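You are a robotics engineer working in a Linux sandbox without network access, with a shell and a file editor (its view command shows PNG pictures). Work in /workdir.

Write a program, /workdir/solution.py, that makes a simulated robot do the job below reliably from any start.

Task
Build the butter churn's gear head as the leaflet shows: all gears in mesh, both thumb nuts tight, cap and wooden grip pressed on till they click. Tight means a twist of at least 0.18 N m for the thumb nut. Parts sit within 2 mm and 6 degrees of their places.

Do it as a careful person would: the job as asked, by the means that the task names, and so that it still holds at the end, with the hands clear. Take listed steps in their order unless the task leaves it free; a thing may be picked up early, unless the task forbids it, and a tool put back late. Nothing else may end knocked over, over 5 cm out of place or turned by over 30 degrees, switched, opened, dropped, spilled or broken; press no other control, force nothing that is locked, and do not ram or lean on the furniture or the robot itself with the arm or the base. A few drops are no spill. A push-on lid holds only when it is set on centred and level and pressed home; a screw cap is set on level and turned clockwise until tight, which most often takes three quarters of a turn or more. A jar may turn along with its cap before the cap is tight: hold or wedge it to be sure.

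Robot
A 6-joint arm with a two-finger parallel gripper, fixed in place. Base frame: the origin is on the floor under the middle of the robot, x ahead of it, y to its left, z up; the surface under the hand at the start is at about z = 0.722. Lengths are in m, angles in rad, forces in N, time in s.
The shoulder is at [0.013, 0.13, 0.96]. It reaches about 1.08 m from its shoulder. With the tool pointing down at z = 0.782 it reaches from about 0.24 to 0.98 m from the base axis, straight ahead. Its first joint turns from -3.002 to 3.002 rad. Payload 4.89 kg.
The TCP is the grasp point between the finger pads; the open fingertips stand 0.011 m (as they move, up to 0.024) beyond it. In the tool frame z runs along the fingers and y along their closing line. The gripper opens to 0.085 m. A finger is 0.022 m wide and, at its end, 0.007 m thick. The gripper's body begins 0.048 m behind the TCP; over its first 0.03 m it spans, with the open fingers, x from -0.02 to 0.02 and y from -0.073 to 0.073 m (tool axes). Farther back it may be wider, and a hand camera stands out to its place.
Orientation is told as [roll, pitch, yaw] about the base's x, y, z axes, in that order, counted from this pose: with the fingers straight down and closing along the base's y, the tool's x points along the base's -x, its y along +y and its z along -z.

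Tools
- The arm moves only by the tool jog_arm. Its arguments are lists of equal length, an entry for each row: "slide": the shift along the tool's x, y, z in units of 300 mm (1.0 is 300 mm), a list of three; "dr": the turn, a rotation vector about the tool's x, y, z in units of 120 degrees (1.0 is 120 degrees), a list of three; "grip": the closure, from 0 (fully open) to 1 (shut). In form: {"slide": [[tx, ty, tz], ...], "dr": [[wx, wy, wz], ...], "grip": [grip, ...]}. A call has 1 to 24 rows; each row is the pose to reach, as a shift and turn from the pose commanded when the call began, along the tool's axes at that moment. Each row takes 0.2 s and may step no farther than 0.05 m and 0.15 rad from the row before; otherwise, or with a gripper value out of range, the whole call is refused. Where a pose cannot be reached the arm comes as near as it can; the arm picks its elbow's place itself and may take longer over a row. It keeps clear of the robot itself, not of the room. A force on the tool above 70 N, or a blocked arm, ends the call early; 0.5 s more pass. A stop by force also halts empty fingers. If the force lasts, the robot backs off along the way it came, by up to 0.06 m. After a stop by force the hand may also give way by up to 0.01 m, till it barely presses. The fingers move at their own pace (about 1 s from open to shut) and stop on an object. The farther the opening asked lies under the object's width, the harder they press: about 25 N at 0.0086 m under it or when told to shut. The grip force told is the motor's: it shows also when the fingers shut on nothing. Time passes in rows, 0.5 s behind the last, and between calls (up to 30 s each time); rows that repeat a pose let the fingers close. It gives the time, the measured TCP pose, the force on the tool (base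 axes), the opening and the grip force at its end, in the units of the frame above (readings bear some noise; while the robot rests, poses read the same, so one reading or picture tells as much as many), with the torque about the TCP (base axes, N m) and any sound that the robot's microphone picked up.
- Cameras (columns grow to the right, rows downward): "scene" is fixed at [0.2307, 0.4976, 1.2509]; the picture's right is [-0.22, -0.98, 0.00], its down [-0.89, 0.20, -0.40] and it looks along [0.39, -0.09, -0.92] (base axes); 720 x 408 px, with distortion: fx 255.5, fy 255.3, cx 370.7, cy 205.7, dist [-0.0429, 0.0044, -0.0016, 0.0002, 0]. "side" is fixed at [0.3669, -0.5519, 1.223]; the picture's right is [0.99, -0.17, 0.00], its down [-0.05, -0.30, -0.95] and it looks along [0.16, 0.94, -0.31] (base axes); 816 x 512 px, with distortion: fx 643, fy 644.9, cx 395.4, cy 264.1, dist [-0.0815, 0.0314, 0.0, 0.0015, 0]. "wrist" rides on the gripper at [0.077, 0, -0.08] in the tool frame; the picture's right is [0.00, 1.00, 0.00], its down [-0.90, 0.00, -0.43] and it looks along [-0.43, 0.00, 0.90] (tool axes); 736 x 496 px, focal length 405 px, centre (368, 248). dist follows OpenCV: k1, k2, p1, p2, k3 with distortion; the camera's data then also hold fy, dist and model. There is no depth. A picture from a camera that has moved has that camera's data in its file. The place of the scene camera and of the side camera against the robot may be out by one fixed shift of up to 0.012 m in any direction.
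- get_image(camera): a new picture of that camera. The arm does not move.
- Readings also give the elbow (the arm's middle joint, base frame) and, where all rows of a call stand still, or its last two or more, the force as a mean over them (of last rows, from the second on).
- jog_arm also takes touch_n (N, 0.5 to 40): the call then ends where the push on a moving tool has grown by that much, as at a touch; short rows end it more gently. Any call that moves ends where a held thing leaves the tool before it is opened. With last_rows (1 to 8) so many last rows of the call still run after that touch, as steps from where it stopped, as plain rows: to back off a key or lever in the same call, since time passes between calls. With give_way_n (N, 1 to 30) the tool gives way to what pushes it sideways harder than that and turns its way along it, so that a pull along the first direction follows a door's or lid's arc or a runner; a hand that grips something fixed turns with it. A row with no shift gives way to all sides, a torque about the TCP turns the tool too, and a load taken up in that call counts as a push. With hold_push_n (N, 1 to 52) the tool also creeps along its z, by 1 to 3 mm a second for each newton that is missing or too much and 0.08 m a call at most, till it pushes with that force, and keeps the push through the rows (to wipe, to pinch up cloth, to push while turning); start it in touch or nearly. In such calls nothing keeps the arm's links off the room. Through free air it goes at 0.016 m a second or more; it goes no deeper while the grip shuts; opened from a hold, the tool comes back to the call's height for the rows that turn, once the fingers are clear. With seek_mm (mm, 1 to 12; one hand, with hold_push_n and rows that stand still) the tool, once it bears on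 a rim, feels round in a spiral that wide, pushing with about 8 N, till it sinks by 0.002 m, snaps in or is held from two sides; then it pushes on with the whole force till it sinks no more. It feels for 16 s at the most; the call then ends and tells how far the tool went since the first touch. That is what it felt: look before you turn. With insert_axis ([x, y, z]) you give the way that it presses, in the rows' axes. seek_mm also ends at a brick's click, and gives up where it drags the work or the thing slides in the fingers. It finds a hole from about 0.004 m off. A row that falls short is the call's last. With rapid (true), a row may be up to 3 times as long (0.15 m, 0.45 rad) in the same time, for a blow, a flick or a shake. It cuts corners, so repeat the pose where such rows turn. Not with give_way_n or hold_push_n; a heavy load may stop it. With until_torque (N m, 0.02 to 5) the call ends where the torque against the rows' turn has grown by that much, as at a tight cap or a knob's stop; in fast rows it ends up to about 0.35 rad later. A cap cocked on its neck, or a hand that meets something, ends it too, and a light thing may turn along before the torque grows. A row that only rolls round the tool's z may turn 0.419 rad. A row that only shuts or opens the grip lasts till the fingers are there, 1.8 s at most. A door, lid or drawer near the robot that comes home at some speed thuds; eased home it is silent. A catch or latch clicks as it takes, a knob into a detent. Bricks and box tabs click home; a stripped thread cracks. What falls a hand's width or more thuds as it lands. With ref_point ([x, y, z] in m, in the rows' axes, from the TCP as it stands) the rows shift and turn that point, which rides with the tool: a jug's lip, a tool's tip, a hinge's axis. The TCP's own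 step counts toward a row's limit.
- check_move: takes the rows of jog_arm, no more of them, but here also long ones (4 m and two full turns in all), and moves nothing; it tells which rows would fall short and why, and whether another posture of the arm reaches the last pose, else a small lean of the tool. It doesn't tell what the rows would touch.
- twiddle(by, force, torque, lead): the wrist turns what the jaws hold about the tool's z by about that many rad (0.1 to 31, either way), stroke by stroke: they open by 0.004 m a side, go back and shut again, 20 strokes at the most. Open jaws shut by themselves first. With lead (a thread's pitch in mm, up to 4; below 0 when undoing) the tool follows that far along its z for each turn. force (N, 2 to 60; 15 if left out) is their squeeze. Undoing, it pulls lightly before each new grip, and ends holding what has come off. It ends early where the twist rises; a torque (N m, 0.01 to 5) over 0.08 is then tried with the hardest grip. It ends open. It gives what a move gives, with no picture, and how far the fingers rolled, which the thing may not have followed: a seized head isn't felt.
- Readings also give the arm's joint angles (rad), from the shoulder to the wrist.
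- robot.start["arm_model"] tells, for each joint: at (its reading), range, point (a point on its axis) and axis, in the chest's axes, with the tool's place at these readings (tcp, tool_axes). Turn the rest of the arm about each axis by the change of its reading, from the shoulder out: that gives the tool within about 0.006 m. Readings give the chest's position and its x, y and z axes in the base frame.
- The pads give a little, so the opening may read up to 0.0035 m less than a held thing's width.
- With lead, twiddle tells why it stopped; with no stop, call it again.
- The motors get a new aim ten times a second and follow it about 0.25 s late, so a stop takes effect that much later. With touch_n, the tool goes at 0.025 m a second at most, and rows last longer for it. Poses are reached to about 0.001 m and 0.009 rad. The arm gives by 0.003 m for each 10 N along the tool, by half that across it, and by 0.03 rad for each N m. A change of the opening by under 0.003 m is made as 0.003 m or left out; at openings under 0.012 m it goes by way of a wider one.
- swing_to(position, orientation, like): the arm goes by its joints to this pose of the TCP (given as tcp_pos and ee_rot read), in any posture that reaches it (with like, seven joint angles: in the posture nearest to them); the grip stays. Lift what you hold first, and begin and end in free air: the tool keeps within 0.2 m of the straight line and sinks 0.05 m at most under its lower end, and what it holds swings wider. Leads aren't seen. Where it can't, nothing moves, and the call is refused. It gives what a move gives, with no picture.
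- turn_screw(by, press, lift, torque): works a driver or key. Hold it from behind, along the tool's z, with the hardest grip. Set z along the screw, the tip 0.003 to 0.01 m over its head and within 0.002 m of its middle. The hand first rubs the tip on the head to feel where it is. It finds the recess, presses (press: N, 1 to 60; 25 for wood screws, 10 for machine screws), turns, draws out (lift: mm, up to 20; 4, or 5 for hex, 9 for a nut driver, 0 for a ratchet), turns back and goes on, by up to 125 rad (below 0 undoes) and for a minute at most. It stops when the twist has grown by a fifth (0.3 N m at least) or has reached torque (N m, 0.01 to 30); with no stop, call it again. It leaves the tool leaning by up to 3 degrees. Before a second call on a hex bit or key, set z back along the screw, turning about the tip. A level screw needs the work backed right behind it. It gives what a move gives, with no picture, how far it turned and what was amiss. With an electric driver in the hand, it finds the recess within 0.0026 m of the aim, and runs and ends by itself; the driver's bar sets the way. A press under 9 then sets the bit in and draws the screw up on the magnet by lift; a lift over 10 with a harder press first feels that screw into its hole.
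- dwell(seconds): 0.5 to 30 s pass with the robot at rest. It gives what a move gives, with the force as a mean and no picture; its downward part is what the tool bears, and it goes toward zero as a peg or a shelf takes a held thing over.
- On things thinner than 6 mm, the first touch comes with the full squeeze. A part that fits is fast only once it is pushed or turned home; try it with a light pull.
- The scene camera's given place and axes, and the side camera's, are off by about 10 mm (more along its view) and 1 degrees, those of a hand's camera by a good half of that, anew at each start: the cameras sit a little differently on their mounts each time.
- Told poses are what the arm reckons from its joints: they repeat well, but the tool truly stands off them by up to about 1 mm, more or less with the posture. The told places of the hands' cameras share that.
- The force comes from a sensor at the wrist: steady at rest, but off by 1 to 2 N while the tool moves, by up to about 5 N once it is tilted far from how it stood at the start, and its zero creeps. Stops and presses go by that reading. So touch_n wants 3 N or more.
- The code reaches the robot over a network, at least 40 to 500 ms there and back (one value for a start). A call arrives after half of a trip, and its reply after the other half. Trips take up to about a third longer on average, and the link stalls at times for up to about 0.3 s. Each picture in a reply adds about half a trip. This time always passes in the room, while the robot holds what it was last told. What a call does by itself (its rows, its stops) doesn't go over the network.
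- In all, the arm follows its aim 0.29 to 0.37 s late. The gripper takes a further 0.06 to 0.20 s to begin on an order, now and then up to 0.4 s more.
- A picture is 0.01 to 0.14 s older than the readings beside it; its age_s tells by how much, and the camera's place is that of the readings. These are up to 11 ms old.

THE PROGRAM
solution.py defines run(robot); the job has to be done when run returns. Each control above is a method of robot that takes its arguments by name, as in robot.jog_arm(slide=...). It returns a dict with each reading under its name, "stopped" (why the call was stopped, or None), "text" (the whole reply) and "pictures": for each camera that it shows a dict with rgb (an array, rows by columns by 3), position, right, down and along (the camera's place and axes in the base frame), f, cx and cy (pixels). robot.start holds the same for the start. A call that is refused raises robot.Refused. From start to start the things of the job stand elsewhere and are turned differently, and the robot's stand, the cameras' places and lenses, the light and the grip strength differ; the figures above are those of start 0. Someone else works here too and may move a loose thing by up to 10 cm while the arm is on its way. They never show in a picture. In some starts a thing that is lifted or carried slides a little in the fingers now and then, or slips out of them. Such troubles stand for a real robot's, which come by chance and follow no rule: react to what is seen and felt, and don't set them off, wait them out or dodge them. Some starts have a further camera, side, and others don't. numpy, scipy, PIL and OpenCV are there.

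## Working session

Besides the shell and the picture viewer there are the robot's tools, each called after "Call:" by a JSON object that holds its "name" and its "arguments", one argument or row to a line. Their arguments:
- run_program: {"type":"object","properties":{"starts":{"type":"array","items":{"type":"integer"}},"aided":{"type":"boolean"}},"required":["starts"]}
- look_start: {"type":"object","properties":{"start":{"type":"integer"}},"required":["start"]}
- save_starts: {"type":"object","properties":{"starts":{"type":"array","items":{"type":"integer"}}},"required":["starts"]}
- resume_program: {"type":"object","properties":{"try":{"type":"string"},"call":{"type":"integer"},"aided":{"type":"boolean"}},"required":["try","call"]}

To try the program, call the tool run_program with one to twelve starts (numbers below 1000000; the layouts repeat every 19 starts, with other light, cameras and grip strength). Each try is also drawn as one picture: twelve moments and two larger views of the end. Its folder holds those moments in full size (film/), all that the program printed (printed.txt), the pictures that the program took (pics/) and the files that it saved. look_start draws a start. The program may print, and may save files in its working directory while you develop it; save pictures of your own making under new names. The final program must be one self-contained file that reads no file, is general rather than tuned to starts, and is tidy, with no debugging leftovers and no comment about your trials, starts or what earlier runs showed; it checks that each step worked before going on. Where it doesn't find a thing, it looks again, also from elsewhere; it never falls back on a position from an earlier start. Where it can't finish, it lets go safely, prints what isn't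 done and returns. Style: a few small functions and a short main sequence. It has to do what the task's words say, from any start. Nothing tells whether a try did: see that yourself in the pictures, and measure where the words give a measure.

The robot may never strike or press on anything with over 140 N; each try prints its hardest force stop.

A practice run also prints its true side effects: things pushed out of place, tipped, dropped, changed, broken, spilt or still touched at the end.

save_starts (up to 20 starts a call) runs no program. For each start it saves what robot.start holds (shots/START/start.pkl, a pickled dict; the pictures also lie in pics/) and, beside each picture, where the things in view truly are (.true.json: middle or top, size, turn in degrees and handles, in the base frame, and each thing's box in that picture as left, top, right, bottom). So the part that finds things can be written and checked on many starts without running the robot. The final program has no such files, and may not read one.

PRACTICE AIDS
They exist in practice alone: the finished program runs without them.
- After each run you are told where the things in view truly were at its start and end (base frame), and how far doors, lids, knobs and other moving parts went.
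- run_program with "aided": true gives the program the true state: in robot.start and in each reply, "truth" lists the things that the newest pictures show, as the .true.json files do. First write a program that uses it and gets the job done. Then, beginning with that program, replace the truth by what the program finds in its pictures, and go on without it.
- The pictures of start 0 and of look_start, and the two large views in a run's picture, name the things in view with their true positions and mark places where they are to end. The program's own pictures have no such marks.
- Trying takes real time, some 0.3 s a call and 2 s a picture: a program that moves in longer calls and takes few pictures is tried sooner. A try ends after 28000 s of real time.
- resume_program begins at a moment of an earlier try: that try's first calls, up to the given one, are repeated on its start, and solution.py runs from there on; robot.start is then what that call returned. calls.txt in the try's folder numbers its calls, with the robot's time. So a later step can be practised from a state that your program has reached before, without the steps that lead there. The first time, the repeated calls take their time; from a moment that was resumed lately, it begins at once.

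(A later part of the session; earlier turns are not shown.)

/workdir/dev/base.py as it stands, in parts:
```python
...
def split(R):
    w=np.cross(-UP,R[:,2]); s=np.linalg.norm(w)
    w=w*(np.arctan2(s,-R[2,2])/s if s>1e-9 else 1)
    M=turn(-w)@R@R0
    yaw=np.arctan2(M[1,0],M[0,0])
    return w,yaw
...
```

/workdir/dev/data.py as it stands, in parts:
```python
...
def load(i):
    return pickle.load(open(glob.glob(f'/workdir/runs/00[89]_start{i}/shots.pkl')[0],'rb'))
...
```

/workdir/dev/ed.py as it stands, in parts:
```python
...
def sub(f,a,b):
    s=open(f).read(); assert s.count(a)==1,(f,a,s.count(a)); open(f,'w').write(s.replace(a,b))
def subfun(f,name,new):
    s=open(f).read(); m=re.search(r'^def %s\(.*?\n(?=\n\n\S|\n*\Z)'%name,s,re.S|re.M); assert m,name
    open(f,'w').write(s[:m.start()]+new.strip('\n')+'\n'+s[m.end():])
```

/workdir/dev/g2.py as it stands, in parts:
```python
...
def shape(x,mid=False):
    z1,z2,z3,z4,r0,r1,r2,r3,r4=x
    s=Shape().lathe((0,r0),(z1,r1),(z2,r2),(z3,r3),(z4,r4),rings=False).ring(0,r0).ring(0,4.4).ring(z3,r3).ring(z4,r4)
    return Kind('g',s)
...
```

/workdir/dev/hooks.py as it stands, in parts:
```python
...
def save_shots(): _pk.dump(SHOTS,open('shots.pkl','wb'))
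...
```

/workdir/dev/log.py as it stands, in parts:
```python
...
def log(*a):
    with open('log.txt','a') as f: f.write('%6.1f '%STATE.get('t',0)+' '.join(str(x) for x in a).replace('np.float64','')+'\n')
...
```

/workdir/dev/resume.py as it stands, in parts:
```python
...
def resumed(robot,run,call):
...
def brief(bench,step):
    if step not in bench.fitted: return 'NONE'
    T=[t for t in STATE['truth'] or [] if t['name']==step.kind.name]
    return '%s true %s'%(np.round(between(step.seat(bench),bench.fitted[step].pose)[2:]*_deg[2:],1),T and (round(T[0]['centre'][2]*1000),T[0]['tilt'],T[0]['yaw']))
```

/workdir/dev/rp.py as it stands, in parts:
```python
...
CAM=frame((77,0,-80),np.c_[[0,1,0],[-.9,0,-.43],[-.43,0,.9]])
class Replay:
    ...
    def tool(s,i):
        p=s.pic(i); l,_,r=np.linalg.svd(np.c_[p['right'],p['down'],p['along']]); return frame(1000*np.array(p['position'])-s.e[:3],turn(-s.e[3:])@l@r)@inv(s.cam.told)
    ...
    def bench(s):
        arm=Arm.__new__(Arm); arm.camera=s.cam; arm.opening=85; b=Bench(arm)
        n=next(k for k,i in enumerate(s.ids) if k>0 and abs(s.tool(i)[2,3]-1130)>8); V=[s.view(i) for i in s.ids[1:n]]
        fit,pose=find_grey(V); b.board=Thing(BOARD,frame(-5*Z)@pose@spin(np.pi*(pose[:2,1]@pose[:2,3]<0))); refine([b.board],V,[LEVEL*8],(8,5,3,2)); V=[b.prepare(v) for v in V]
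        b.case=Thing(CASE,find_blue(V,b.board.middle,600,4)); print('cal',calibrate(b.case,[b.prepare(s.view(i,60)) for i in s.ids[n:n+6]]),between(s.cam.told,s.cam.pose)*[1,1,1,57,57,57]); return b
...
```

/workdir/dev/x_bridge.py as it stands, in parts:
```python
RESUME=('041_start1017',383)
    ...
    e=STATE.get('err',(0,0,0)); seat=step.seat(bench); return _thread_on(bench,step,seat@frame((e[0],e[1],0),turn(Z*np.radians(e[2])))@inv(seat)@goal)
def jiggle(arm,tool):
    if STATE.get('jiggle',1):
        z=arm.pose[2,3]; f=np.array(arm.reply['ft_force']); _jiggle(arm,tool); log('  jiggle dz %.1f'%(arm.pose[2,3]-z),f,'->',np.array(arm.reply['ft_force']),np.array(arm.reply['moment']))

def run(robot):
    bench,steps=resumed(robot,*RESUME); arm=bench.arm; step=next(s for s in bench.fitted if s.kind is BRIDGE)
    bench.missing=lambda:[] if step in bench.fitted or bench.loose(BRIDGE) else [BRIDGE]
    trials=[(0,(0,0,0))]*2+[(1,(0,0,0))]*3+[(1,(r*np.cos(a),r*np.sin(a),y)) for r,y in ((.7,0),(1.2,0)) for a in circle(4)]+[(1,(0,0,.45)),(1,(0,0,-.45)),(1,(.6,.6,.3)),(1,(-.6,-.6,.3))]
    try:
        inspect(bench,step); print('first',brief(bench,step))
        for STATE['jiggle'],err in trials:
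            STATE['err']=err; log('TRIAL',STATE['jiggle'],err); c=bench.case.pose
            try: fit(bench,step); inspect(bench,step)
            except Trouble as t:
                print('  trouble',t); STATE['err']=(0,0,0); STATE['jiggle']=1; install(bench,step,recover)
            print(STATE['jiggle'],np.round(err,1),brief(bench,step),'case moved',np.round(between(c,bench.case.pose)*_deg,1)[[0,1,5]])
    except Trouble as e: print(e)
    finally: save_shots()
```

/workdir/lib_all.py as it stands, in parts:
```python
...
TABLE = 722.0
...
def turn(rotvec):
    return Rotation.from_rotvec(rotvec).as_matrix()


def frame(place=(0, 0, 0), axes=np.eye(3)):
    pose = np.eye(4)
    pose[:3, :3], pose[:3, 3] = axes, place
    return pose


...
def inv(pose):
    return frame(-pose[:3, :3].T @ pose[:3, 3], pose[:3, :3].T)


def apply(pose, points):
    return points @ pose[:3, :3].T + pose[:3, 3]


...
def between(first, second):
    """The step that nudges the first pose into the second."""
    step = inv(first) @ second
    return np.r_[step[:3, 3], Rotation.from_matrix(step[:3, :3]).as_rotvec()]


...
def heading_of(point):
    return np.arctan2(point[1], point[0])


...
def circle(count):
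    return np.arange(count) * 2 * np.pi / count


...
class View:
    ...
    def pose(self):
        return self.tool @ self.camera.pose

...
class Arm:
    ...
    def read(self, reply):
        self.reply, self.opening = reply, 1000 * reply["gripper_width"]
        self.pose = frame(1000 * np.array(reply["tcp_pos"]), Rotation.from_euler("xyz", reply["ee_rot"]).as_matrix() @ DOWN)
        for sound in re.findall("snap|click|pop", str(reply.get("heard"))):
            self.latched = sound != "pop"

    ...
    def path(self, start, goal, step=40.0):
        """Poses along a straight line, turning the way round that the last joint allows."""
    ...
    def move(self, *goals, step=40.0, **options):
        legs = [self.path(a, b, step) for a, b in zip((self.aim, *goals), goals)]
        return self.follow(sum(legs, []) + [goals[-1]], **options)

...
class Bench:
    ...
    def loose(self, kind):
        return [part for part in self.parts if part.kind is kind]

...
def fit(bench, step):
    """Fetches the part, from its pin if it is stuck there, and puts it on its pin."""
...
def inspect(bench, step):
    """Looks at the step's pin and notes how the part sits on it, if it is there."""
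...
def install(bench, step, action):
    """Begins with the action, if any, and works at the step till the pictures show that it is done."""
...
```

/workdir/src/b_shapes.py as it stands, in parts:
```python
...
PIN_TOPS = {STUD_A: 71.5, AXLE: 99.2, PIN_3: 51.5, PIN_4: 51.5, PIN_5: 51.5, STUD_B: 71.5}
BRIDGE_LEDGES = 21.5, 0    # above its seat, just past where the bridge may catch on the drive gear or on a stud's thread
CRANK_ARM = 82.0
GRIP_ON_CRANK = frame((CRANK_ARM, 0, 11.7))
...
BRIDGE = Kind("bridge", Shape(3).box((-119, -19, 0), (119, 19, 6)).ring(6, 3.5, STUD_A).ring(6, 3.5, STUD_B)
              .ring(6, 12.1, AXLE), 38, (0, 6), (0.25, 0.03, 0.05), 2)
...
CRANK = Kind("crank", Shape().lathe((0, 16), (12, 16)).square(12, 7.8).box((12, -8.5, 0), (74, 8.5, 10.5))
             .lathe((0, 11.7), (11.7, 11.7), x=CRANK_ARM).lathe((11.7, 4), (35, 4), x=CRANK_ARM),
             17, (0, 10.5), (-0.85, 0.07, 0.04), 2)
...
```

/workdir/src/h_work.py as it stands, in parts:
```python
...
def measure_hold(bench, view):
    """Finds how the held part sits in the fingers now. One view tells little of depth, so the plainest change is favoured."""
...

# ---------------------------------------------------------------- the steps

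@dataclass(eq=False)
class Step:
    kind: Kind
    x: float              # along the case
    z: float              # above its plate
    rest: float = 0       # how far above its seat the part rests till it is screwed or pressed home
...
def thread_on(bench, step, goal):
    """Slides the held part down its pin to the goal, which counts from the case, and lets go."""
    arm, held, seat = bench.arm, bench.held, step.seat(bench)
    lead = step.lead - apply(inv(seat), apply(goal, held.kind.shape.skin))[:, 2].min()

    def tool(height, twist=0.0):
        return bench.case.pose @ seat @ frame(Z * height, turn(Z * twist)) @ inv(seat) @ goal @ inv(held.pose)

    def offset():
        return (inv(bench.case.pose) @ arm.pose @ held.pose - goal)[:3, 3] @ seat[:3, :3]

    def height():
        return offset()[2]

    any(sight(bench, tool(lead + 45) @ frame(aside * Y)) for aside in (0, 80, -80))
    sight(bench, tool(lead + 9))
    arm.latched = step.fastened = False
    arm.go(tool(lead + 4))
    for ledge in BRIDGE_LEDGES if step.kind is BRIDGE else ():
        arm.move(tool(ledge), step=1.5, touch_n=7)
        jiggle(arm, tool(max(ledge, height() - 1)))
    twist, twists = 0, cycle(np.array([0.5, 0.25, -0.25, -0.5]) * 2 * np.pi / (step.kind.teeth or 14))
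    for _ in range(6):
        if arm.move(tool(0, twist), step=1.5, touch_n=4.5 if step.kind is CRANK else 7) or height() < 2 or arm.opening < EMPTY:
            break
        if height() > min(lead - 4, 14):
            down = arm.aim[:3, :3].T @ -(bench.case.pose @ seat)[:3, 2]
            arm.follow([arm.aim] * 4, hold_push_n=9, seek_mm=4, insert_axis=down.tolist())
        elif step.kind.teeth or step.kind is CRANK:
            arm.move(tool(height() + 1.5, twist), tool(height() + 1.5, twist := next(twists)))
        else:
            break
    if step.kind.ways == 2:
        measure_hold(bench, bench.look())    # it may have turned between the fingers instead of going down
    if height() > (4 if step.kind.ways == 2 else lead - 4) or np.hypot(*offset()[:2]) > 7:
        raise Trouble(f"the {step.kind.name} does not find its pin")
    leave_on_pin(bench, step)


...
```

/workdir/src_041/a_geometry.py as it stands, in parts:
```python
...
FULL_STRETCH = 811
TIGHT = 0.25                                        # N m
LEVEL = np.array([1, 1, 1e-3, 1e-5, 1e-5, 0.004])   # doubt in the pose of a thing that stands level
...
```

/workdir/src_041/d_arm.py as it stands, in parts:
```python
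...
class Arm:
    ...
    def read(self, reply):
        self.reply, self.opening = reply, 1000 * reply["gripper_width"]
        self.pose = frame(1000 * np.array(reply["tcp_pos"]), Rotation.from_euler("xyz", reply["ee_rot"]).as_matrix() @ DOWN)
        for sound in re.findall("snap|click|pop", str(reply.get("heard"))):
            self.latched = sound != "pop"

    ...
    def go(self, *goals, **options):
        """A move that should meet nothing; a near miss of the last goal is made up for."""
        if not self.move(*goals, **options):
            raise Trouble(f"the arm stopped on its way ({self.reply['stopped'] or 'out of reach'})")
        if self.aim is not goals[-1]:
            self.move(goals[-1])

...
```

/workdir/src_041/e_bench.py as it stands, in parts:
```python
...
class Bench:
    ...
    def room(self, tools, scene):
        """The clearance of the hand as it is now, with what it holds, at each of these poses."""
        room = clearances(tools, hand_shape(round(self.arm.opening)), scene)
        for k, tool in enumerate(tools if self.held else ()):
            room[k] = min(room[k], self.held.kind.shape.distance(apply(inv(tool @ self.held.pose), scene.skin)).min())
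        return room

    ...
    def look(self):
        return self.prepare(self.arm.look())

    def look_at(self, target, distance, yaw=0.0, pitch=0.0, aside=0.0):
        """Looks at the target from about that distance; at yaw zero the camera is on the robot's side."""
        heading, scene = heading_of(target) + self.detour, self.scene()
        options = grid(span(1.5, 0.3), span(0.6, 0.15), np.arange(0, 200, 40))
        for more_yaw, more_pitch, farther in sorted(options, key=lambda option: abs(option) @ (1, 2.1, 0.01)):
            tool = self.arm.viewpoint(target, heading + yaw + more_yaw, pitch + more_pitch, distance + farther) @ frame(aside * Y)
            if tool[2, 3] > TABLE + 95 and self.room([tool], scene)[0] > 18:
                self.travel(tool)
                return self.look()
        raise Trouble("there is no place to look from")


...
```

```bash
cd /workdir && cat > /tmp/e3.py <<'E'
import sys; sys.path.insert(0,'dev')
from ed import *
f='src/h_work.py'
subfun(f,'jiggle','''
def jiggle(arm, tool, reach):
    """Short strokes to all sides through the tool's pose, which shake the held part off a ledge."""
    arm.move(*(frame(reach * turn(Z * angle) @ X) @ tool for angle in 3 * circle(7)), tool, step=1)
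''')
sub(f,'''    for ledge in BRIDGE_LEDGES if step.kind is BRIDGE else ():
        arm.move(tool(ledge), step=1.5, touch_n=7)
        jiggle(arm, tool(max(ledge, height() - 1)))
''','''    for stage, reach in zip(STAGES.get(step.kind, ()), (1.8, 2.2, 2.6, 3)):
        arm.move(tool(stage), step=1.5, touch_n=force)
        if height() > 1.5:
            jiggle(arm, tool(max(stage, height() - 1.2)), reach)
''')
sub(f,'''touch_n=4.5 if step.kind is CRANK else 7) or''','''touch_n=force) or''')
sub(f,'''    lead = step.lead - apply(inv(seat), apply(goal, held.kind.shape.skin))[:, 2].min()
''','''    lead = step.lead - apply(inv(seat), apply(goal, held.kind.shape.skin))[:, 2].min()
    force = 4.5 if step.kind in STAGES else 7
''')
sub(f,'''    if step.kind.ways == 2:
        measure_hold(bench, bench.look())''','''    if step.kind in STAGES:
        measure_hold(bench, bench.look())''')
sub(f,'(4 if step.kind.ways == 2 else lead - 4)','(4 if step.kind in STAGES else lead - 4)')
sub(f,'''# ---------------------------------------------------------------- the steps

''','''# ---------------------------------------------------------------- the steps

# Long parts catch on ledges, so they go down in stages, to these heights. The bridge's first is the drive gear's shoulder.
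STAGES = {BRIDGE: (21.5, 0, 0, 0), CRANK: (0, 0)}


''')
sub('src/b_shapes.py','''BRIDGE_LEDGES = 21.5, 0    # above its seat, just past where the bridge may catch on the drive gear or on a stud's thread
''','')
sub('src/e_bench.py','''            if tool[2, 3] > TABLE + 95 and self.room([tool], scene)[0] > 18:
''','''            ceiling = 590 + np.hypot(*tool[:2, 3])    # above it, the arm would lean back into the robot's body
            if TABLE + 95 < tool[2, 3] < ceiling and self.room([tool], scene)[0] > 18:
''')
E
python /tmp/e3.py; sed -n '/^def jiggle/,/^def fit/p' src/h_work.py
cat > dev/n12.py <<'E'
from rp import *
for run in sorted(glob.glob('/workdir/runs/04[01]_*')):
    R=Replay(run.split('/')[-1],CAM); m=[(i,round(np.hypot(*t[:2,3])),round(t[2,3])) for i in R.ids for t in [R.tool(i)] if t[2,3]>np.hypot(*t[:2,3])+590 and abs(t[2,3]-1130)>8]
    print(run[-13:],len(R.ids),m)
import json
for k in range(19):
    c=[t['centre'] for f in glob.glob(f'/workdir/shots/{k}/pics/*.true.json') for t in json.load(open(f))['things'] if t['name']=='gear case']
    if c: print(k,round(1000*np.hypot(*c[0][:2])),round(np.degrees(heading_of(c[0]))),end='; ')
E
./py dev/n12.py
```

```text
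def jiggle(arm, tool, reach):
    """Short strokes to all sides through the tool's pose, which shake the held part off a ledge."""
    arm.move(*(frame(reach * turn(Z * angle) @ X) @ tool for angle in 3 * circle(7)), tool, step=1)


def thread_on(bench, step, goal):
    """Slides the held part down its pin to the goal, which counts from the case, and lets go."""
    arm, held, seat = bench.arm, bench.held, step.seat(bench)
    lead = step.lead - apply(inv(seat), apply(goal, held.kind.shape.skin))[:, 2].min()
    force = 4.5 if step.kind in STAGES else 7

    def tool(height, twist=0.0):
        return bench.case.pose @ seat @ frame(Z * height, turn(Z * twist)) @ inv(seat) @ goal @ inv(held.pose)

    def offset():
        return (inv(bench.case.pose) @ arm.pose @ held.pose - goal)[:3, 3] @ seat[:3, :3]

    def height():
        return offset()[2]

    any(sight(bench, tool(lead + 45) @ frame(aside * Y)) for aside in (0, 80, -80))
    sight(bench, tool(lead + 9))
    arm.latched = step.fastened = False
    arm.go(tool(lead + 4))
    for stage, reach in zip(STAGES.get(step.kind, ()), (1.8, 2.2, 2.6, 3)):
        arm.move(tool(stage), step=1.5, touch_n=force)
        if height() > 1.5:
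            jiggle(arm, tool(max(stage, height() - 1.2)), reach)
    twist, twists = 0, cycle(np.array([0.5, 0.25, -0.25, -0.5]) * 2 * np.pi / (step.kind.teeth or 14))
    for _ in range(6):
        if arm.move(tool(0, twist), step=1.5, touch_n=force) or height() < 2 or arm.opening < EMPTY:
            break
        if height() > min(lead - 4, 14):
            down = arm.aim[:3, :3].T @ -(bench.case.pose @ seat)[:3, 2]
            arm.follow([arm.aim] * 4, hold_push_n=9, seek_mm=4, insert_axis=down.tolist())
        elif step.kind.teeth or step.kind is CRANK:
            arm.move(tool(height() + 1.5, twist), tool(height() + 1.5, twist := next(twists)))
        else:
            break
    if step.kind in STAGES:
        measure_hold(bench, bench.look())    # it may have turned between the fingers instead of going down
    if height() > (4 if step.kind in STAGES else lead - 4) or np.hypot(*offset()[:2]) > 7:
        raise Trouble(f"the {step.kind.name} does not find its pin")
    leave_on_pin(bench, step)


def fit(bench, step):
040_start1007 161 []
040_start1008 152 []
040_start1009 165 []
040_start1010 183 []
040_start1011 160 []
040_start1012 180 []
041_start1013 152 []
041_start1014 155 []
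041_start1015 169 []
041_start1016 160 []
041_start1017 478 []
041_start1018 177 [(587, 406, 1036), (589, 413, 1036)]
0 724 34; 1 665 32; 2 725 36; 3 759 34; 4 800 37; 5 690 35; 6 706 38; 7 655 39; 8 686 43; 9 747 36; 10 793 44; 11 599 41; 12 754 36; 13 725 33; 14 853 33; 15 596 31; 16 852 43; 17 861 39; 18 749 35; 
```

```bash
cd /workdir && python - <<'E'
f='dev/x_bridge.py'
s=open(f).read()
s=s.replace("def jiggle(arm,tool):","def jiggle(arm,tool,reach):").replace("_jiggle(arm,tool)","_jiggle(arm,tool,reach)")
s=s[:s.index('def run(')]+'''def run(robot):
    bench,steps=resumed(robot,*RESUME); arm=bench.arm; step=next(s for s in bench.fitted if s.kind is BRIDGE)
    def trials(step,errs):
        bench.missing=lambda:[] if step in bench.fitted or bench.loose(step.kind) else [step.kind]
        for err in errs:
            STATE['err']=err; log('TRIAL',err); c=bench.case.pose
            try: fit(bench,step); inspect(bench,step)
            except Trouble as t:
                print('  trouble',t); STATE['err']=(0,0,0); install(bench,step,recover)
            print(step.kind.name,np.round(err,1),brief(bench,step),'case moved',np.round(between(c,bench.case.pose)*_deg,1)[[0,1,5]])
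        STATE['err']=(0,0,0); install(bench,step,None); del bench.missing
    try:
        inspect(bench,step); print('first',brief(bench,step))
        trials(step,[(0,0,0),(0,.7,0),(0,.7,0),(0,1.,0),(0,0,-.45),(0,0,-.45),(0,0,.45),(-1.,0,0),(.6,.6,-.3)])
        crank=next(s for s,_ in steps if s.kind is CRANK); install(bench,crank,None); print('crank',brief(bench,crank))
        trials(crank,[(0,0,0),(1.2,0,0),(0,1.2,0),(-1.2,0,0),(0,-1.2,0),(1,1,0),(0,0,5)])
    except Trouble as e: print(e)
    finally: save_shots()
'''
open(f,'w').write(s)
E
./build dev/hooks.py dev/log.py dev/resume.py dev/x_bridge.py; python -c "import solution"
```

```text
(no output)
```

Call:
{"name": "resume_program", "arguments": {
  "try": "041_start1017",
  "call": 383,
  "aided": true
}}

```text
start 1017: the program ran to its end; ended at 2698 s after 833 calls; force stops 0; side effects: none; picture: runs/045_start1017/film.png
truly, at the start (base frame, m): gear case middle [0.566, 0.556, 0.781], turned -21.0 degrees; wide bush middle [0.169, 0.695, 0.737], turned 3.0 degrees; pinion middle [0.777, 0.252, 0.739], turned 37.0 degrees; collar middle [0.595, 0.27, 0.738], turned 163.0 degrees; pinion middle [0.481, 0.334, 0.737], turned 86.0 degrees; collar middle [0.576, 0.312, 0.738], turned -114.0 degrees; double gear middle [0.405, 0.753, 0.746], turned -101.0 degrees; drive gear middle [0.405, 0.482, 0.76], turned 123.0 degrees; pillar middle [0.822, 0.158, 0.747], turned -116.0 degrees; pillar middle [0.54, 0.243, 0.731], turned -46.0 degrees; bridge middle [0.759, 0.349, 0.746], turned -45.0 degrees; crank middle [0.105, 0.735, 0.749], turned 46.0 degrees; thumb nut middle [0.797, 0.394, 0.738], turned -99.0 degrees; thumb nut middle [0.645, 0.298, 0.738], turned -153.0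 degrees; axle cap middle [0.525, 0.372, 0.739], turned 3.0 degrees; wooden grip middle [0.319, 0.838, 0.744], turned 129.0 degrees
truly, at the end (base frame, m): gear case middle [0.566, 0.557, 0.781], turned -21.0 degrees; pinion middle [0.632, 0.532, 0.76], turned 6.0 degrees; collar middle [0.632, 0.532, 0.776], turned 146.0 degrees; pinion middle [0.604, 0.543, 0.76], turned 23.0 degrees; collar middle [0.604, 0.543, 0.776], turned -168.0 degrees; double gear middle [0.564, 0.558, 0.767], turned -148.0 degrees; drive gear middle [0.517, 0.577, 0.792], turned 69.0 degrees; pillar middle [0.664, 0.52, 0.768], turned -133.0 degrees; pillar middle [0.468, 0.596, 0.768], turned 177.0 degrees; bridge middle [0.567, 0.558, 0.787], turned -21.0 degrees; crank middle [0.555, 0.563, 0.823], turned -21.0 degrees; thumb nut middle [0.797, 0.395, 0.738], turned -99.0 degrees; thumb nut middle [0.645, 0.299, 0.738], turned -153.0 degrees; axle cap middle [0.525, 0.373, 0.739], turned 3.0 degrees; wooden grip middle [0.315, 0.835, 0.744], turned -152.0 degrees; grey work board middle [0.597, 0.598, 0.732], turned -45.0 degrees
first [ 2.6 -0.4 -1.8 -0. ] true (790, 2, -21.0)
bridge [0 0 0] [-0.3  0.2 -0.3  0.1] true (787, 0, -21.0) case moved [ 0.1 -0.3  0.2]
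bridge [0.  0.7 0. ] [-0.5  0.4 -0.1  0.1] true (787, 0, -21.0) case moved [-0.2  0.2 -0.1]
bridge [0.  0.7 0. ] [-0.5  0.3 -0.1 -0. ] true (787, 0, -21.0) case moved [ 0.1 -0.2 -0.1]
bridge [0. 1. 0.] [-0.5  0.3 -0.2  0. ] true (787, 0, -21.0) case moved [-0.2  0.1 -0.1]
bridge [ 0.   0.  -0.4] [-0.4  0.3 -0.2 -0.1] true (787, 0, -21.0) case moved [0.4 0.1 0. ]
bridge [ 0.   0.  -0.4] [-1.   0.8  0.   0.1] true (787, 0, -21.0) case moved [-0.3 -0.   0. ]
bridge [0.  0.  0.4] [-0.8  0.6 -0.2  0.3] true (787, 0, -21.0) case moved [0.2 0.1 0. ]
bridge [-1.  0.  0.] [-0.6  0.6  0.   0.3] true (787, 0, -21.0) case moved [0. 0. 0.]
bridge [ 0.6  0.6 -0.3] [-0.7  0.5 -0.1  0.1] true (787, 0, -21.0) case moved [-0.1 -0.  -0.1]
crank [ 0.8 -0.3  5.1  0.1] true (823, 5, -21.0)
crank [0 0 0] [ 1.1 -0.7  5.1 -0.2] true (823, 5, -21.0) case moved [0.1 0.2 0. ]
crank [1.2 0.  0. ] [ 1.  -0.5  5.1 -0.3] true (823, 5, -21.0) case moved [ 0.   0.1 -0.1]
  trouble the crank does not find its pin
crank [0.  1.2 0. ] [ 0.2 -0.3  4.9 -0.4] true (823, 5, -21.0) case moved [-0.2  0.2  0.1]
  trouble the crank does not find its pin
crank [-1.2  0.   0. ] [ 1.1 -0.7  5.4  2.1] true (823, 5, -19.0) case moved [ 0.2 -0.1 -0.1]
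crank [ 0.  -1.2  0. ] [ 1.1 -0.6  5.4  1.3] true (823, 5, -20.0) case moved [ 0.1 -0.  -0. ]
  trouble the crank does not find its pin
crank [1 1 0] [1.2 0.  5.3 0.4] true (823, 5, -21.0) case moved [-0.3  0.8 -0. ]
crank [0 0 5] [ 1.3 -0.3  5.3  5.4] true (823, 5, -16.0) case moved [-0.1 -0.  -0.1]
```

```bash
cd /workdir; awk '/===== crank/{p=1} p' runs/045_start1017/log.txt | grep -E "TRIAL|STOP|jiggle|TROUBLE|SLID|hold" | sed 's/the force on the tool changed by as much as was asked; the commanded pose now lies\?//; s/crank \[[^]]*\] tilt/tilt/' | cut -c1-165 | sed -n 1,95p
```

```text
1544.9  hold [ 0.32  0.11  0.03  0.29 -0.03 -0.06] s 0.59/0.59/0.60 tilt 0.2 yaw -14 ERR [ 1.6 -1.1 -1.4] truetilt 0 yaw -13 shot 85
1547.4  hold [ 0.01  0.   -0.02  0.03  0.01  0.  ] s 0.55/0.55/0.55 tilt 0.5 yaw -14 ERR [ 1.5 -0.8 -1.3] truetilt 0 yaw -13 shot 86
1556.2  hold [ 0.08  0.01 -0.09 -0.1  -0.05 -0.03] s 0.61/0.61/0.62 tilt 0.6 yaw -14 ERR [ 0.8 -1.3 -1.7] truetilt 0 yaw -13 shot 87
1558.3    STOP call 740 stopped in row 5:   p [554.9 566.4 833.9] F [-0.3 -0.3  0.9] w 15.9
1605.5    STOP call 760 stopped in row 5:   p [554.4 560.6 828.7] F [-0.4  0.   0.1] w 15.9
1621.5 TRIAL (0, 0, 0)
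1651.1  hold [-0.15  0.01  0.39  0.27  0.19  0.12] s 0.63/0.63/0.63 tilt 0.1 yaw -22 ERR [ 1.1 -0.6 -1.2] truetilt 0 yaw -22 shot 94
1653.9  hold [-0.02  0.02  0.06  0.09  0.03 -0.02] s 0.61/0.61/0.61 tilt 0.2 yaw -22 ERR [ 1.2 -0.9 -1.4] truetilt 0 yaw -22 shot 95
1659.7    STOP call 783 stopped in row 14:   p [553.6 560.9 838.7] F [-0.4 -0.5 -1.7] w 15.9
1667.2   jiggle dz -1.4 [-0.4 -0.5 -1.7] -> [-2.3 -3.1 -1.1] [-0.01  0.    0.18]
1670.6  hold [ 0.05  0.01 -0.1  -0.12 -0.03 -0.04] s 0.65/0.65/0.65 tilt 0.6 yaw -22 ERR [ 1.9 -0.9 -1.4] truetilt 1 yaw -21 shot 96
1672.5    STOP call 789 stopped in row 4:   p [553.7 561.  827.9] F [-0.1 -1.   0.8] w 15.9
1689.5 TRIAL (1.2, 0, 0)
1718.3  hold [-0.16 -0.06  0.27  0.37  0.26  0.24] s 0.62/0.62/0.61 tilt 0.3 yaw -22 ERR [ 1.2 -0.2 -1. ] truetilt 0 yaw -22 shot 100
1720.9  hold [-0.04  0.04  0.08  0.23  0.03 -0.01] s 0.56/0.56/0.56 tilt 0.4 yaw -22 ERR [ 1.1 -0.9 -1.2] truetilt 0 yaw -22 shot 101
1726.4    STOP call 812 stopped in row 13:   p [555.4 560.6 839.7] F [-0.2 -0.4 -1.4] w 15.9
1733.9   jiggle dz -1.4 [-0.2 -0.4 -1.4] -> [-1.5 -0.8 -1.4] [ 0.01 -0.02  0.08]
1737.3  hold [ 0.06  0.07 -0.   -0.19  0.11 -0.14] s 0.65/0.65/0.65 tilt 0.4 yaw -22 ERR [ 1.5 -0.8 -1.2] truetilt 1 yaw -22 shot 102
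1739.3    STOP call 818 stopped in row 5:   p [554.9 560.1 827.9] F [-0.2 -0.2  0.6] w 15.9
1756.2 TRIAL (0, 1.2, 0)
1784.3  hold [ 0.19  0.16 -0.04  0.38 -0.12 -0.03] s 0.61/0.61/0.61 tilt 0.4 yaw -22 ERR [ 1.  -0.6 -1.5] truetilt 0 yaw -22 shot 106
1787.0  hold [ 0.02 -0.01 -0.05  0.05 -0.01  0.01] s 0.61/0.61/0.61 tilt 0.3 yaw -22 ERR [ 1.  -0.5 -1.5] truetilt 0 yaw -22 shot 107
1792.5    STOP call 841 stopped in row 13:   p [553.4 561.7 839.2] F [-0.8 -2.1  0.2] w 15.9
1799.9   jiggle dz -1.3 [-0.8 -2.1  0.2] -> [-1.9 -8.2 -1.7] [-0.14  0.04  0.34]
1801.4    STOP call 844 stopped in row 4:   p [553.9 561.6 836. ] F [-1.3 -3.3 -2.2] w 15.9
1810.2   jiggle dz -1.3 [-1.3 -3.3 -2.2] -> [-4.2 -5.8 -1.6] [-0.14  0.05  0.29]
1811.9    STOP call 847 stopped in row 5:   p [554.  561.9 831.4] F [-1.8 -3.2 -1.4] w 15.9
1814.8    STOP call 849 stopped in row 4:   p [556.5 569.7 831.5] F [-2.  -4.3 -0.2] w 15.9
1817.5    STOP call 851 stopped in row 4:   p [555.7 566.1 830.8] F [-0.5 -0.4 -1.7] w 15.9
1820.6    STOP call 853 stopped in row 5:   p [552.4 557.2 832. ] F [ 0.3 -0.8 -1.9] w 15.9
1823.4    STOP call 855 stopped in row 4:   p [550.1 553.6 832.6] F [ 0.3 -0.3 -1. ] w 15.9
1826.7    STOP call 857 stopped in row 4:   p [556.2 569.2 834.2] F [-1.5 -3.5 -0.4] w 15.9
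1828.0  hold [-0.01 -0.27  0.03 -0.39  0.19  0.25] s 0.61/0.61/0.60 tilt 1.2 yaw -16 ERR [ 2.  -0.4 -1.6] truetilt 1 yaw -15 shot 108
1828.0 TROUBLE in thread_on the crank does not find its pin call 859 shot 108
1923.9  hold [ 0.04  0.12 -0.32  0.1  -0.04 -0.08] s 0.59/0.59/0.59 tilt 0.4 yaw -15 ERR [ 0.8 -1.2 -1.4] truetilt 1 yaw -15 shot 116
1926.6  hold [ 0.04  0.01 -0.07  0.03 -0.04  0.  ] s 0.52/0.52/0.52 tilt 0.5 yaw -15 ERR [ 1.9 -0.4 -1.1] truetilt 1 yaw -15 shot 117
1935.5  hold [ 0.05  0.   -0.04 -0.08  0.02 -0.01] s 0.63/0.63/0.63 tilt 0.5 yaw -15 ERR [ 1.  -0.8 -1.2] truetilt 1 yaw -15 shot 118
1937.5    STOP call 902 stopped in row 5:   p [555.9 565.3 834.7] F [-0.5 -0.2  0.9] w 15.9
1985.8    STOP call 920 stopped in row 5:   p [554.2 561.2 827.4] F [-0.2 -0.3  0.2] w 15.9
2003.0 TRIAL (-1.2, 0, 0)
2040.0  hold [-0.35 -0.03 -0.07  0.35 -0.11  0.1 ] s 0.57/0.57/0.57 tilt 0.5 yaw -22 ERR [ 1.5 -1.4 -1.6] truetilt 0 yaw -22 shot 125
2042.5  hold [ 0.04 -0.01 -0.05 -0.04  0.02 -0.02] s 0.49/0.49/0.49 tilt 0.2 yaw -22 ERR [ 1.2 -1.3 -1.2] truetilt 0 yaw -22 shot 126
2047.9    STOP call 943 stopped in row 13:   p [544.8 565.1 839.2] F [ 0.  -0.3  0.1] w 15.9
2055.1   jiggle dz 0.0 [ 0.  -0.3  0.1] -> [ 5.5 -0.9  4.2] [-0.03 -0.01  0.03]
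2056.6    STOP call 946 stopped in row 4:   p [544.9 564.5 839.5] F [ 3.3 -0.6  0.4] w 15.9
2065.4   jiggle dz -0.4 [ 3.3 -0.6  0.4] -> [ 4.3 -3.6  6.6] [-0.08 -0.01  0.09]
2066.9    STOP call 949 stopped in row 4:   p [544.6 564.5 839.1] F [ 2.1 -0.5  0. ] w 15.9
2069.8    STOP call 951 stopped in row 4:   p [544.9 572.1 840.1] F [-1.  -0.1  0.7] w 15.9
2072.6    STOP call 953 stopped in row 5:   p [545.7 568.2 839.1] F [-0.6  0.5 -1.3] w 15.9
2075.5    STOP call 955 stopped in row 4:   p [542.9 562.  840.1] F [-0.5 -0.3  0.7] w 15.9
2078.3    STOP call 957 stopped in row 4:   p [541.1 559.  840.1] F [-0.4  0.2  0.1] w 15.9
2081.7    STOP call 959 stopped in row 4:   p [546.1 571.6 840. ] F [-0.7 -0.6  0.5] w 15.9
2083.1  hold [ 0.18  0.07  0.28 -0.2   0.59 -0.17] s 0.53/0.53/0.53 tilt 1.1 yaw -16 ERR [ 1.2 -1.4 -1.7] truetilt 2 yaw -16 shot 127
2083.1 TROUBLE in thread_on the crank does not find its pin call 961 shot 127
2166.6  hold [ 0.09  0.1  -0.23  0.14  0.14 -0.04] s 0.59/0.59/0.59 tilt 0.1 yaw -20 ERR [ 0.8 -1.  -1.6] truetilt 0 yaw -20 shot 135
2169.2  hold [ 0.01  0.01 -0.05 -0.02 -0.02 -0.02] s 0.57/0.57/0.57 tilt 0.2 yaw -20 ERR [ 1.2 -0.8 -1.9] truetilt 0 yaw -20 shot 136
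2176.2    STOP call 999 stopped in row 13:   p [554.6 563.5 845.8] F [-1.  -0.9  0.1] w 15.9
2183.6   jiggle dz -0.9 [-1.  -0.9  0.1] -> [-1.2 -2.6 -0.7] [-0.14  0.02  0.13]
2185.4    STOP call 1002 stopped in row 6:   p [554.6 562.9 840.8] F [-0.6 -0.4 -1.7] w 15.9
2194.2   jiggle dz -2.1 [-0.6 -0.4 -1.7] -> [-2.7 -2.8 -0.1] [-0.09 -0.05  0.13]
2195.9  hold [ 0.04 -0.15 -0.07 -0.3   0.03  0.16] s 0.66/0.66/0.66 tilt 0.9 yaw -19 ERR [ 1.5 -0.8 -1.7] truetilt 1 yaw -19 shot 137
2197.7    STOP call 1007 stopped in row 4:   p [554.2 563.5 833.8] F [-1.1 -0.8  0.1] w 15.9
2214.4 TRIAL (0, -1.2, 0)
2241.1  hold [-0.03 -0.06  0.31  0.55 -0.1   0.24] s 0.60/0.60/0.60 tilt 0.3 yaw -20 ERR [ 1.6 -1.3 -1.6] truetilt 0 yaw -19 shot 141
2243.6  hold [-0.02  0.04  0.05  0.14  0.01 -0.02] s 0.56/0.56/0.57 tilt 0.3 yaw -20 ERR [ 1.1 -0.9 -1.5] truetilt 0 yaw -20 shot 142
2252.5  hold [ 0.08  0.08 -0.07 -0.17 -0.02 -0.1 ] s 0.62/0.62/0.62 tilt 0.5 yaw -20 ERR [ 1.8 -1.4 -1.6] truetilt 1 yaw -20 shot 143
2254.3    STOP call 1034 stopped in row 4:   p [555.4 562.5 827.3] F [-0.5 -0.2  0.7] w 15.9
2270.2 TRIAL (1, 1, 0)
2359.8  hold [ 0.29  0.15 -0.39 -0.16 -0.35 -0.11] s 0.56/0.56/0.56 tilt 0.8 yaw -20 ERR [ 1.8 -1.3 -0.7] truetilt 1 yaw -20 shot 150
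2362.4  hold [ 0.09 -0.01 -0.18 -0.2  -0.08 -0.01] s 0.63/0.63/0.63 tilt 1.2 yaw -20 ERR [ 1.4 -1.  -1.8] truetilt 1 yaw -20 shot 151
2367.9    STOP call 1076 stopped in row 14:   p [555.3 563.6 845.3] F [-0.6 -1.  -0.3] w 15.9
2375.4   jiggle dz -1.2 [-0.6 -1.  -0.3] -> [-3.7 -5.7 -1.4] [-0.17  0.04  0.28]
2376.8    STOP call 1079 stopped in row 4:   p [555.5 563.  842.2] F [-3.7 -3.4 -2.7] w 15.9
2385.9   jiggle dz -1.6 [-3.7 -3.4 -2.7] -> [-4.  -3.3 -1.4] [-0.09 -0.01  0.2 ]
2387.3    STOP call 1082 stopped in row 4:   p [556.1 563.4 838.4] F [-3.9 -2.9 -1.3] w 15.9
2390.2    STOP call 1084 stopped in row 3:   p [557.7 571.6 838.5] F [-4.4 -3.6  0.8] w 15.9
2392.9    STOP call 1086 stopped in row 4:   p [557.2 567.5 837.6] F [-3.7 -2.7 -2.2] w 15.9
2395.8    STOP call 1088 stopped in row 4:   p [554.  559.5 837.1] F [-1.2 -0.4 -1.4] w 15.9
2398.6    STOP call 1090 stopped in row 4:   p [551.4 555.3 836.7] F [-1.7  0.  -5.2] w 15.9
2401.8    STOP call 1092 stopped in row 3:   p [557.7 571.7 838.7] F [-6.  -3.8  0.4] w 15.9
2403.1  hold [-0.08 -0.29  0.14  0.09  0.41  0.33] s 0.62/0.62/0.62 tilt 1.0 yaw -13 ERR [ 1.4 -0.4 -1.6] truetilt 1 yaw -13 shot 152
2403.1 TROUBLE in thread_on the crank does not find its pin call 1094 shot 152
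2492.8  hold [ 0.13  0.12 -0.45 -0.05 -0.05 -0.1 ] s 0.58/0.58/0.58 tilt 0.6 yaw -14 ERR [ 1.4 -0.6 -1.2] truetilt 1 yaw -14 shot 160
2495.3  hold [ 0.03 -0.02 -0.07 -0.04 -0.04  0.02] s 0.51/0.51/0.51 tilt 0.5 yaw -14 ERR [ 1.5 -1.  -1.6] truetilt 1 yaw -14 shot 161
2504.2  hold [ 0.06  0.01 -0.06 -0.09 -0.   -0.01] s 0.61/0.61/0.61 tilt 0.7 yaw -14 ERR [ 1.5 -0.5 -1.5] truetilt 1 yaw -14 shot 162
2506.3    STOP call 1135 stopped in row 5:   p [556.3 566.7 833.9] F [-0.5  0.   1. ] w 15.9
2552.4    STOP call 1153 stopped in row 5:   p [554.7 562.2 827.9] F [0.1 0.  0.3] w 15.9
2568.6 TRIAL (0, 0, 5)
2600.3  hold [ 0.01  0.    0.03  0.21 -0.1   0.12] s 0.58/0.58/0.58 tilt 0.1 yaw -16 ERR [ 0.8 -0.4 -1.7] truetilt 0 yaw -16 shot 169
2602.9  hold [-0.    0.02 -0.    0.09 -0.02  0.  ] s 0.57/0.57/0.57 tilt 0.1 yaw -16 ERR [ 1.6 -1.3 -1. ] truetilt 0 yaw -16 shot 170
2608.4    STOP call 1176 stopped in row 14:   p [556.  565.5 839.5] F [-1.  -0.7 -0.1] w 15.9
2615.6   jiggle dz -1.2 [-1.  -0.7 -0.1] -> [ 0.1 -2.5  0.2] [-0.12 -0.02  0.09]
2619.1  hold [ 0.05  0.01 -0.06 -0.15  0.01 -0.07] s 0.63/0.63/0.63 tilt 0.4 yaw -16 ERR [ 1.1 -1.1 -1.4] truetilt 0 yaw -16 shot 171
2620.9    STOP call 1182 stopped in row 5:   p [555.6 565.7 828.2] F [-0.2 -0.7  1. ] w 15.9
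2681.4    STOP call 1207 stopped in row 3:   p [554.6 562.4 828.3] F [-0.4 -0.7 -0.4] w 15.9
```

```bash
cd /workdir && cat > /tmp/e4.py <<'E'
import sys; sys.path.insert(0,'dev')
from ed import *
f='src/h_work.py'
sub('src/d_arm.py','''        self.reply, self.opening = reply, 1000 * reply["gripper_width"]
''','''        self.reply, self.opening, self.force = reply, 1000 * reply["gripper_width"], np.array(reply["ft_force"])
''')
sub(f,'''    arm.go(tool(lead + 4))
    for stage''','''    arm.go(tool(lead + 4))
    unloaded = arm.force
    for stage''')
sub(f,'''height() - 1.2)), reach)
''','''height() - 1.2)), reach)
            goal = frame(GIVE * (arm.force - unloaded) @ bench.case.pose[:3, :3] * (1, 1, 0)) @ goal    # yields to the pin
''')
sub(f,'force = 4.5 if step.kind in STAGES else 7','limit = 4.5 if step.kind in STAGES else 7')
s=open(f).read(); assert s.count('touch_n=force)')==2; open(f,'w').write(s.replace('touch_n=force)','touch_n=limit)'))
sub('src/a_geometry.py','''TIGHT = 0.25 ''','''GIVE = 0.2                                          # mm that the hand gives for each N across it
TIGHT = 0.25 ''')
f='dev/x_bridge.py'
sub(f,"[(0,0,0),(0,.7,0),(0,.7,0),(0,1.,0),(0,0,-.45),(0,0,-.45),(0,0,.45),(-1.,0,0),(.6,.6,-.3)]","[(0,1.3,0),(-1.3,0,0),(0,.7,-.45)]")
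sub(f,"[(0,0,0),(1.2,0,0),(0,1.2,0),(-1.2,0,0),(0,-1.2,0),(1,1,0),(0,0,5)]","[(0,1.2,0),(-1.2,0,0),(1,1,0),(0,.7,0),(-.8,.8,0)]")
E
python /tmp/e4.py; ./build dev/hooks.py dev/log.py dev/resume.py dev/x_bridge.py; python -c "import solution"; grep -n "unloaded\|limit" src/h_work.py
```

```text
226:    limit = 4.5 if step.kind in STAGES else 7
241:    unloaded = arm.force
243:        arm.move(tool(stage), step=1.5, touch_n=limit)
246:            goal = frame(GIVE * (arm.force - unloaded) @ bench.case.pose[:3, :3] * (1, 1, 0)) @ goal    # yields to the pin
249:        if arm.move(tool(0, twist), step=1.5, touch_n=limit) or height() < 2 or arm.opening < EMPTY:
386:        limits = (1.5, 0.1, 0.04) if fussy else (2, 0.11, 0.09)
387:        return true_up if (np.array([height, droop, abs(yaw)]) > limits).any() else None
```

Call:
{"name": "resume_program", "arguments": {
  "try": "041_start1017",
  "call": 383,
  "aided": true
}}

```text
start 1017: the program ran to its end; ended at 1746 s after 390 calls; force stops 0; side effects: none; picture: runs/046_start1017/film.png
truly, at the start (base frame, m): gear case middle [0.566, 0.556, 0.781], turned -21.0 degrees; wide bush middle [0.169, 0.695, 0.737], turned 3.0 degrees; pinion middle [0.777, 0.252, 0.739], turned 37.0 degrees; collar middle [0.595, 0.27, 0.738], turned 163.0 degrees; pinion middle [0.481, 0.334, 0.737], turned 86.0 degrees; collar middle [0.576, 0.312, 0.738], turned -114.0 degrees; double gear middle [0.405, 0.753, 0.746], turned -101.0 degrees; drive gear middle [0.405, 0.482, 0.76], turned 123.0 degrees; pillar middle [0.822, 0.158, 0.747], turned -116.0 degrees; pillar middle [0.54, 0.243, 0.731], turned -46.0 degrees; bridge middle [0.759, 0.349, 0.746], turned -45.0 degrees; crank middle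 [0.105, 0.735, 0.749], turned 46.0 degrees; thumb nut middle [0.797, 0.394, 0.738], turned -99.0 degrees; thumb nut middle [0.645, 0.298, 0.738], turned -153.0 degrees; axle cap middle [0.525, 0.372, 0.739], turned 3.0 degrees; wooden grip middle [0.319, 0.838, 0.744], turned 129.0 degrees
truly, at the end (base frame, m): gear case middle [0.566, 0.556, 0.781], turned -21.0 degrees; pinion middle [0.632, 0.53, 0.76], turned 4.0 degrees; collar middle [0.632, 0.531, 0.776], turned 145.0 degrees; pinion middle [0.603, 0.542, 0.76], turned 22.0 degrees; collar middle [0.603, 0.542, 0.776], turned -169.0 degrees; double gear middle [0.563, 0.557, 0.767], turned -147.0 degrees; drive gear middle [0.516, 0.575, 0.792], turned 69.0 degrees; pillar middle [0.664, 0.519, 0.768], turned -133.0 degrees; pillar middle [0.467, 0.594, 0.768], turned 177.0 degrees; bridge middle [0.566, 0.556, 0.787], turned -21.0 degrees; crank middle [0.554, 0.561, 0.823], turned -21.0 degrees; thumb nut middle [0.797, 0.394, 0.738], turned -99.0 degrees; thumb nut middle [0.645, 0.299, 0.738], turned -153.0 degrees; axle cap middle [0.525, 0.372, 0.739], turned 3.0 degrees; wooden grip middle [0.314, 0.834, 0.744], turned -152.0 degrees; grey work board middle [0.597, 0.597, 0.732], turned -45.0 degrees
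first [ 2.6 -0.3 -1.7  0. ] true (790, 2, -21.0)
bridge [0.  1.3 0. ] [-0.7  0.6 -0.1 -0. ] true (787, 0, -21.0) case moved [-0.2  0.  -0. ]
bridge [-1.3  0.   0. ] [-0.5  0.3  0.  -0.1] true (787, 0, -21.0) case moved [-0.1 -0.1 -0.1]
bridge [ 0.   0.7 -0.4] [-0.2  0.3 -0.1 -0.4] true (787, 0, -21.0) case moved [ 0.2  0.2 -0. ]
crank [ 0.9 -0.3  5.3  0.2] true (823, 5, -21.0)
crank [0.  1.2 0. ] [ 0.8 -0.2  5.2  0.3] true (823, 5, -21.0) case moved [-0.1  0.1 -0. ]
crank [-1.2  0.   0. ] [ 0.7 -0.2  5.3  0.5] true (823, 5, -21.0) case moved [-0.3  0.1  0. ]
crank [1 1 0] [ 0.6 -0.5  5.3  0.3] true (823, 5, -21.0) case moved [-0. -0. -0.]
crank [0.  0.7 0. ] [ 0.7 -0.6  5.   0. ] true (823, 5, -21.0) case moved [0.2 0.1 0. ]
crank [-0.8  0.8  0. ] [ 0.8 -0.2  5.1  0.1] true (823, 5, -21.0) case moved [-0.1 -0.1 -0.1]
```

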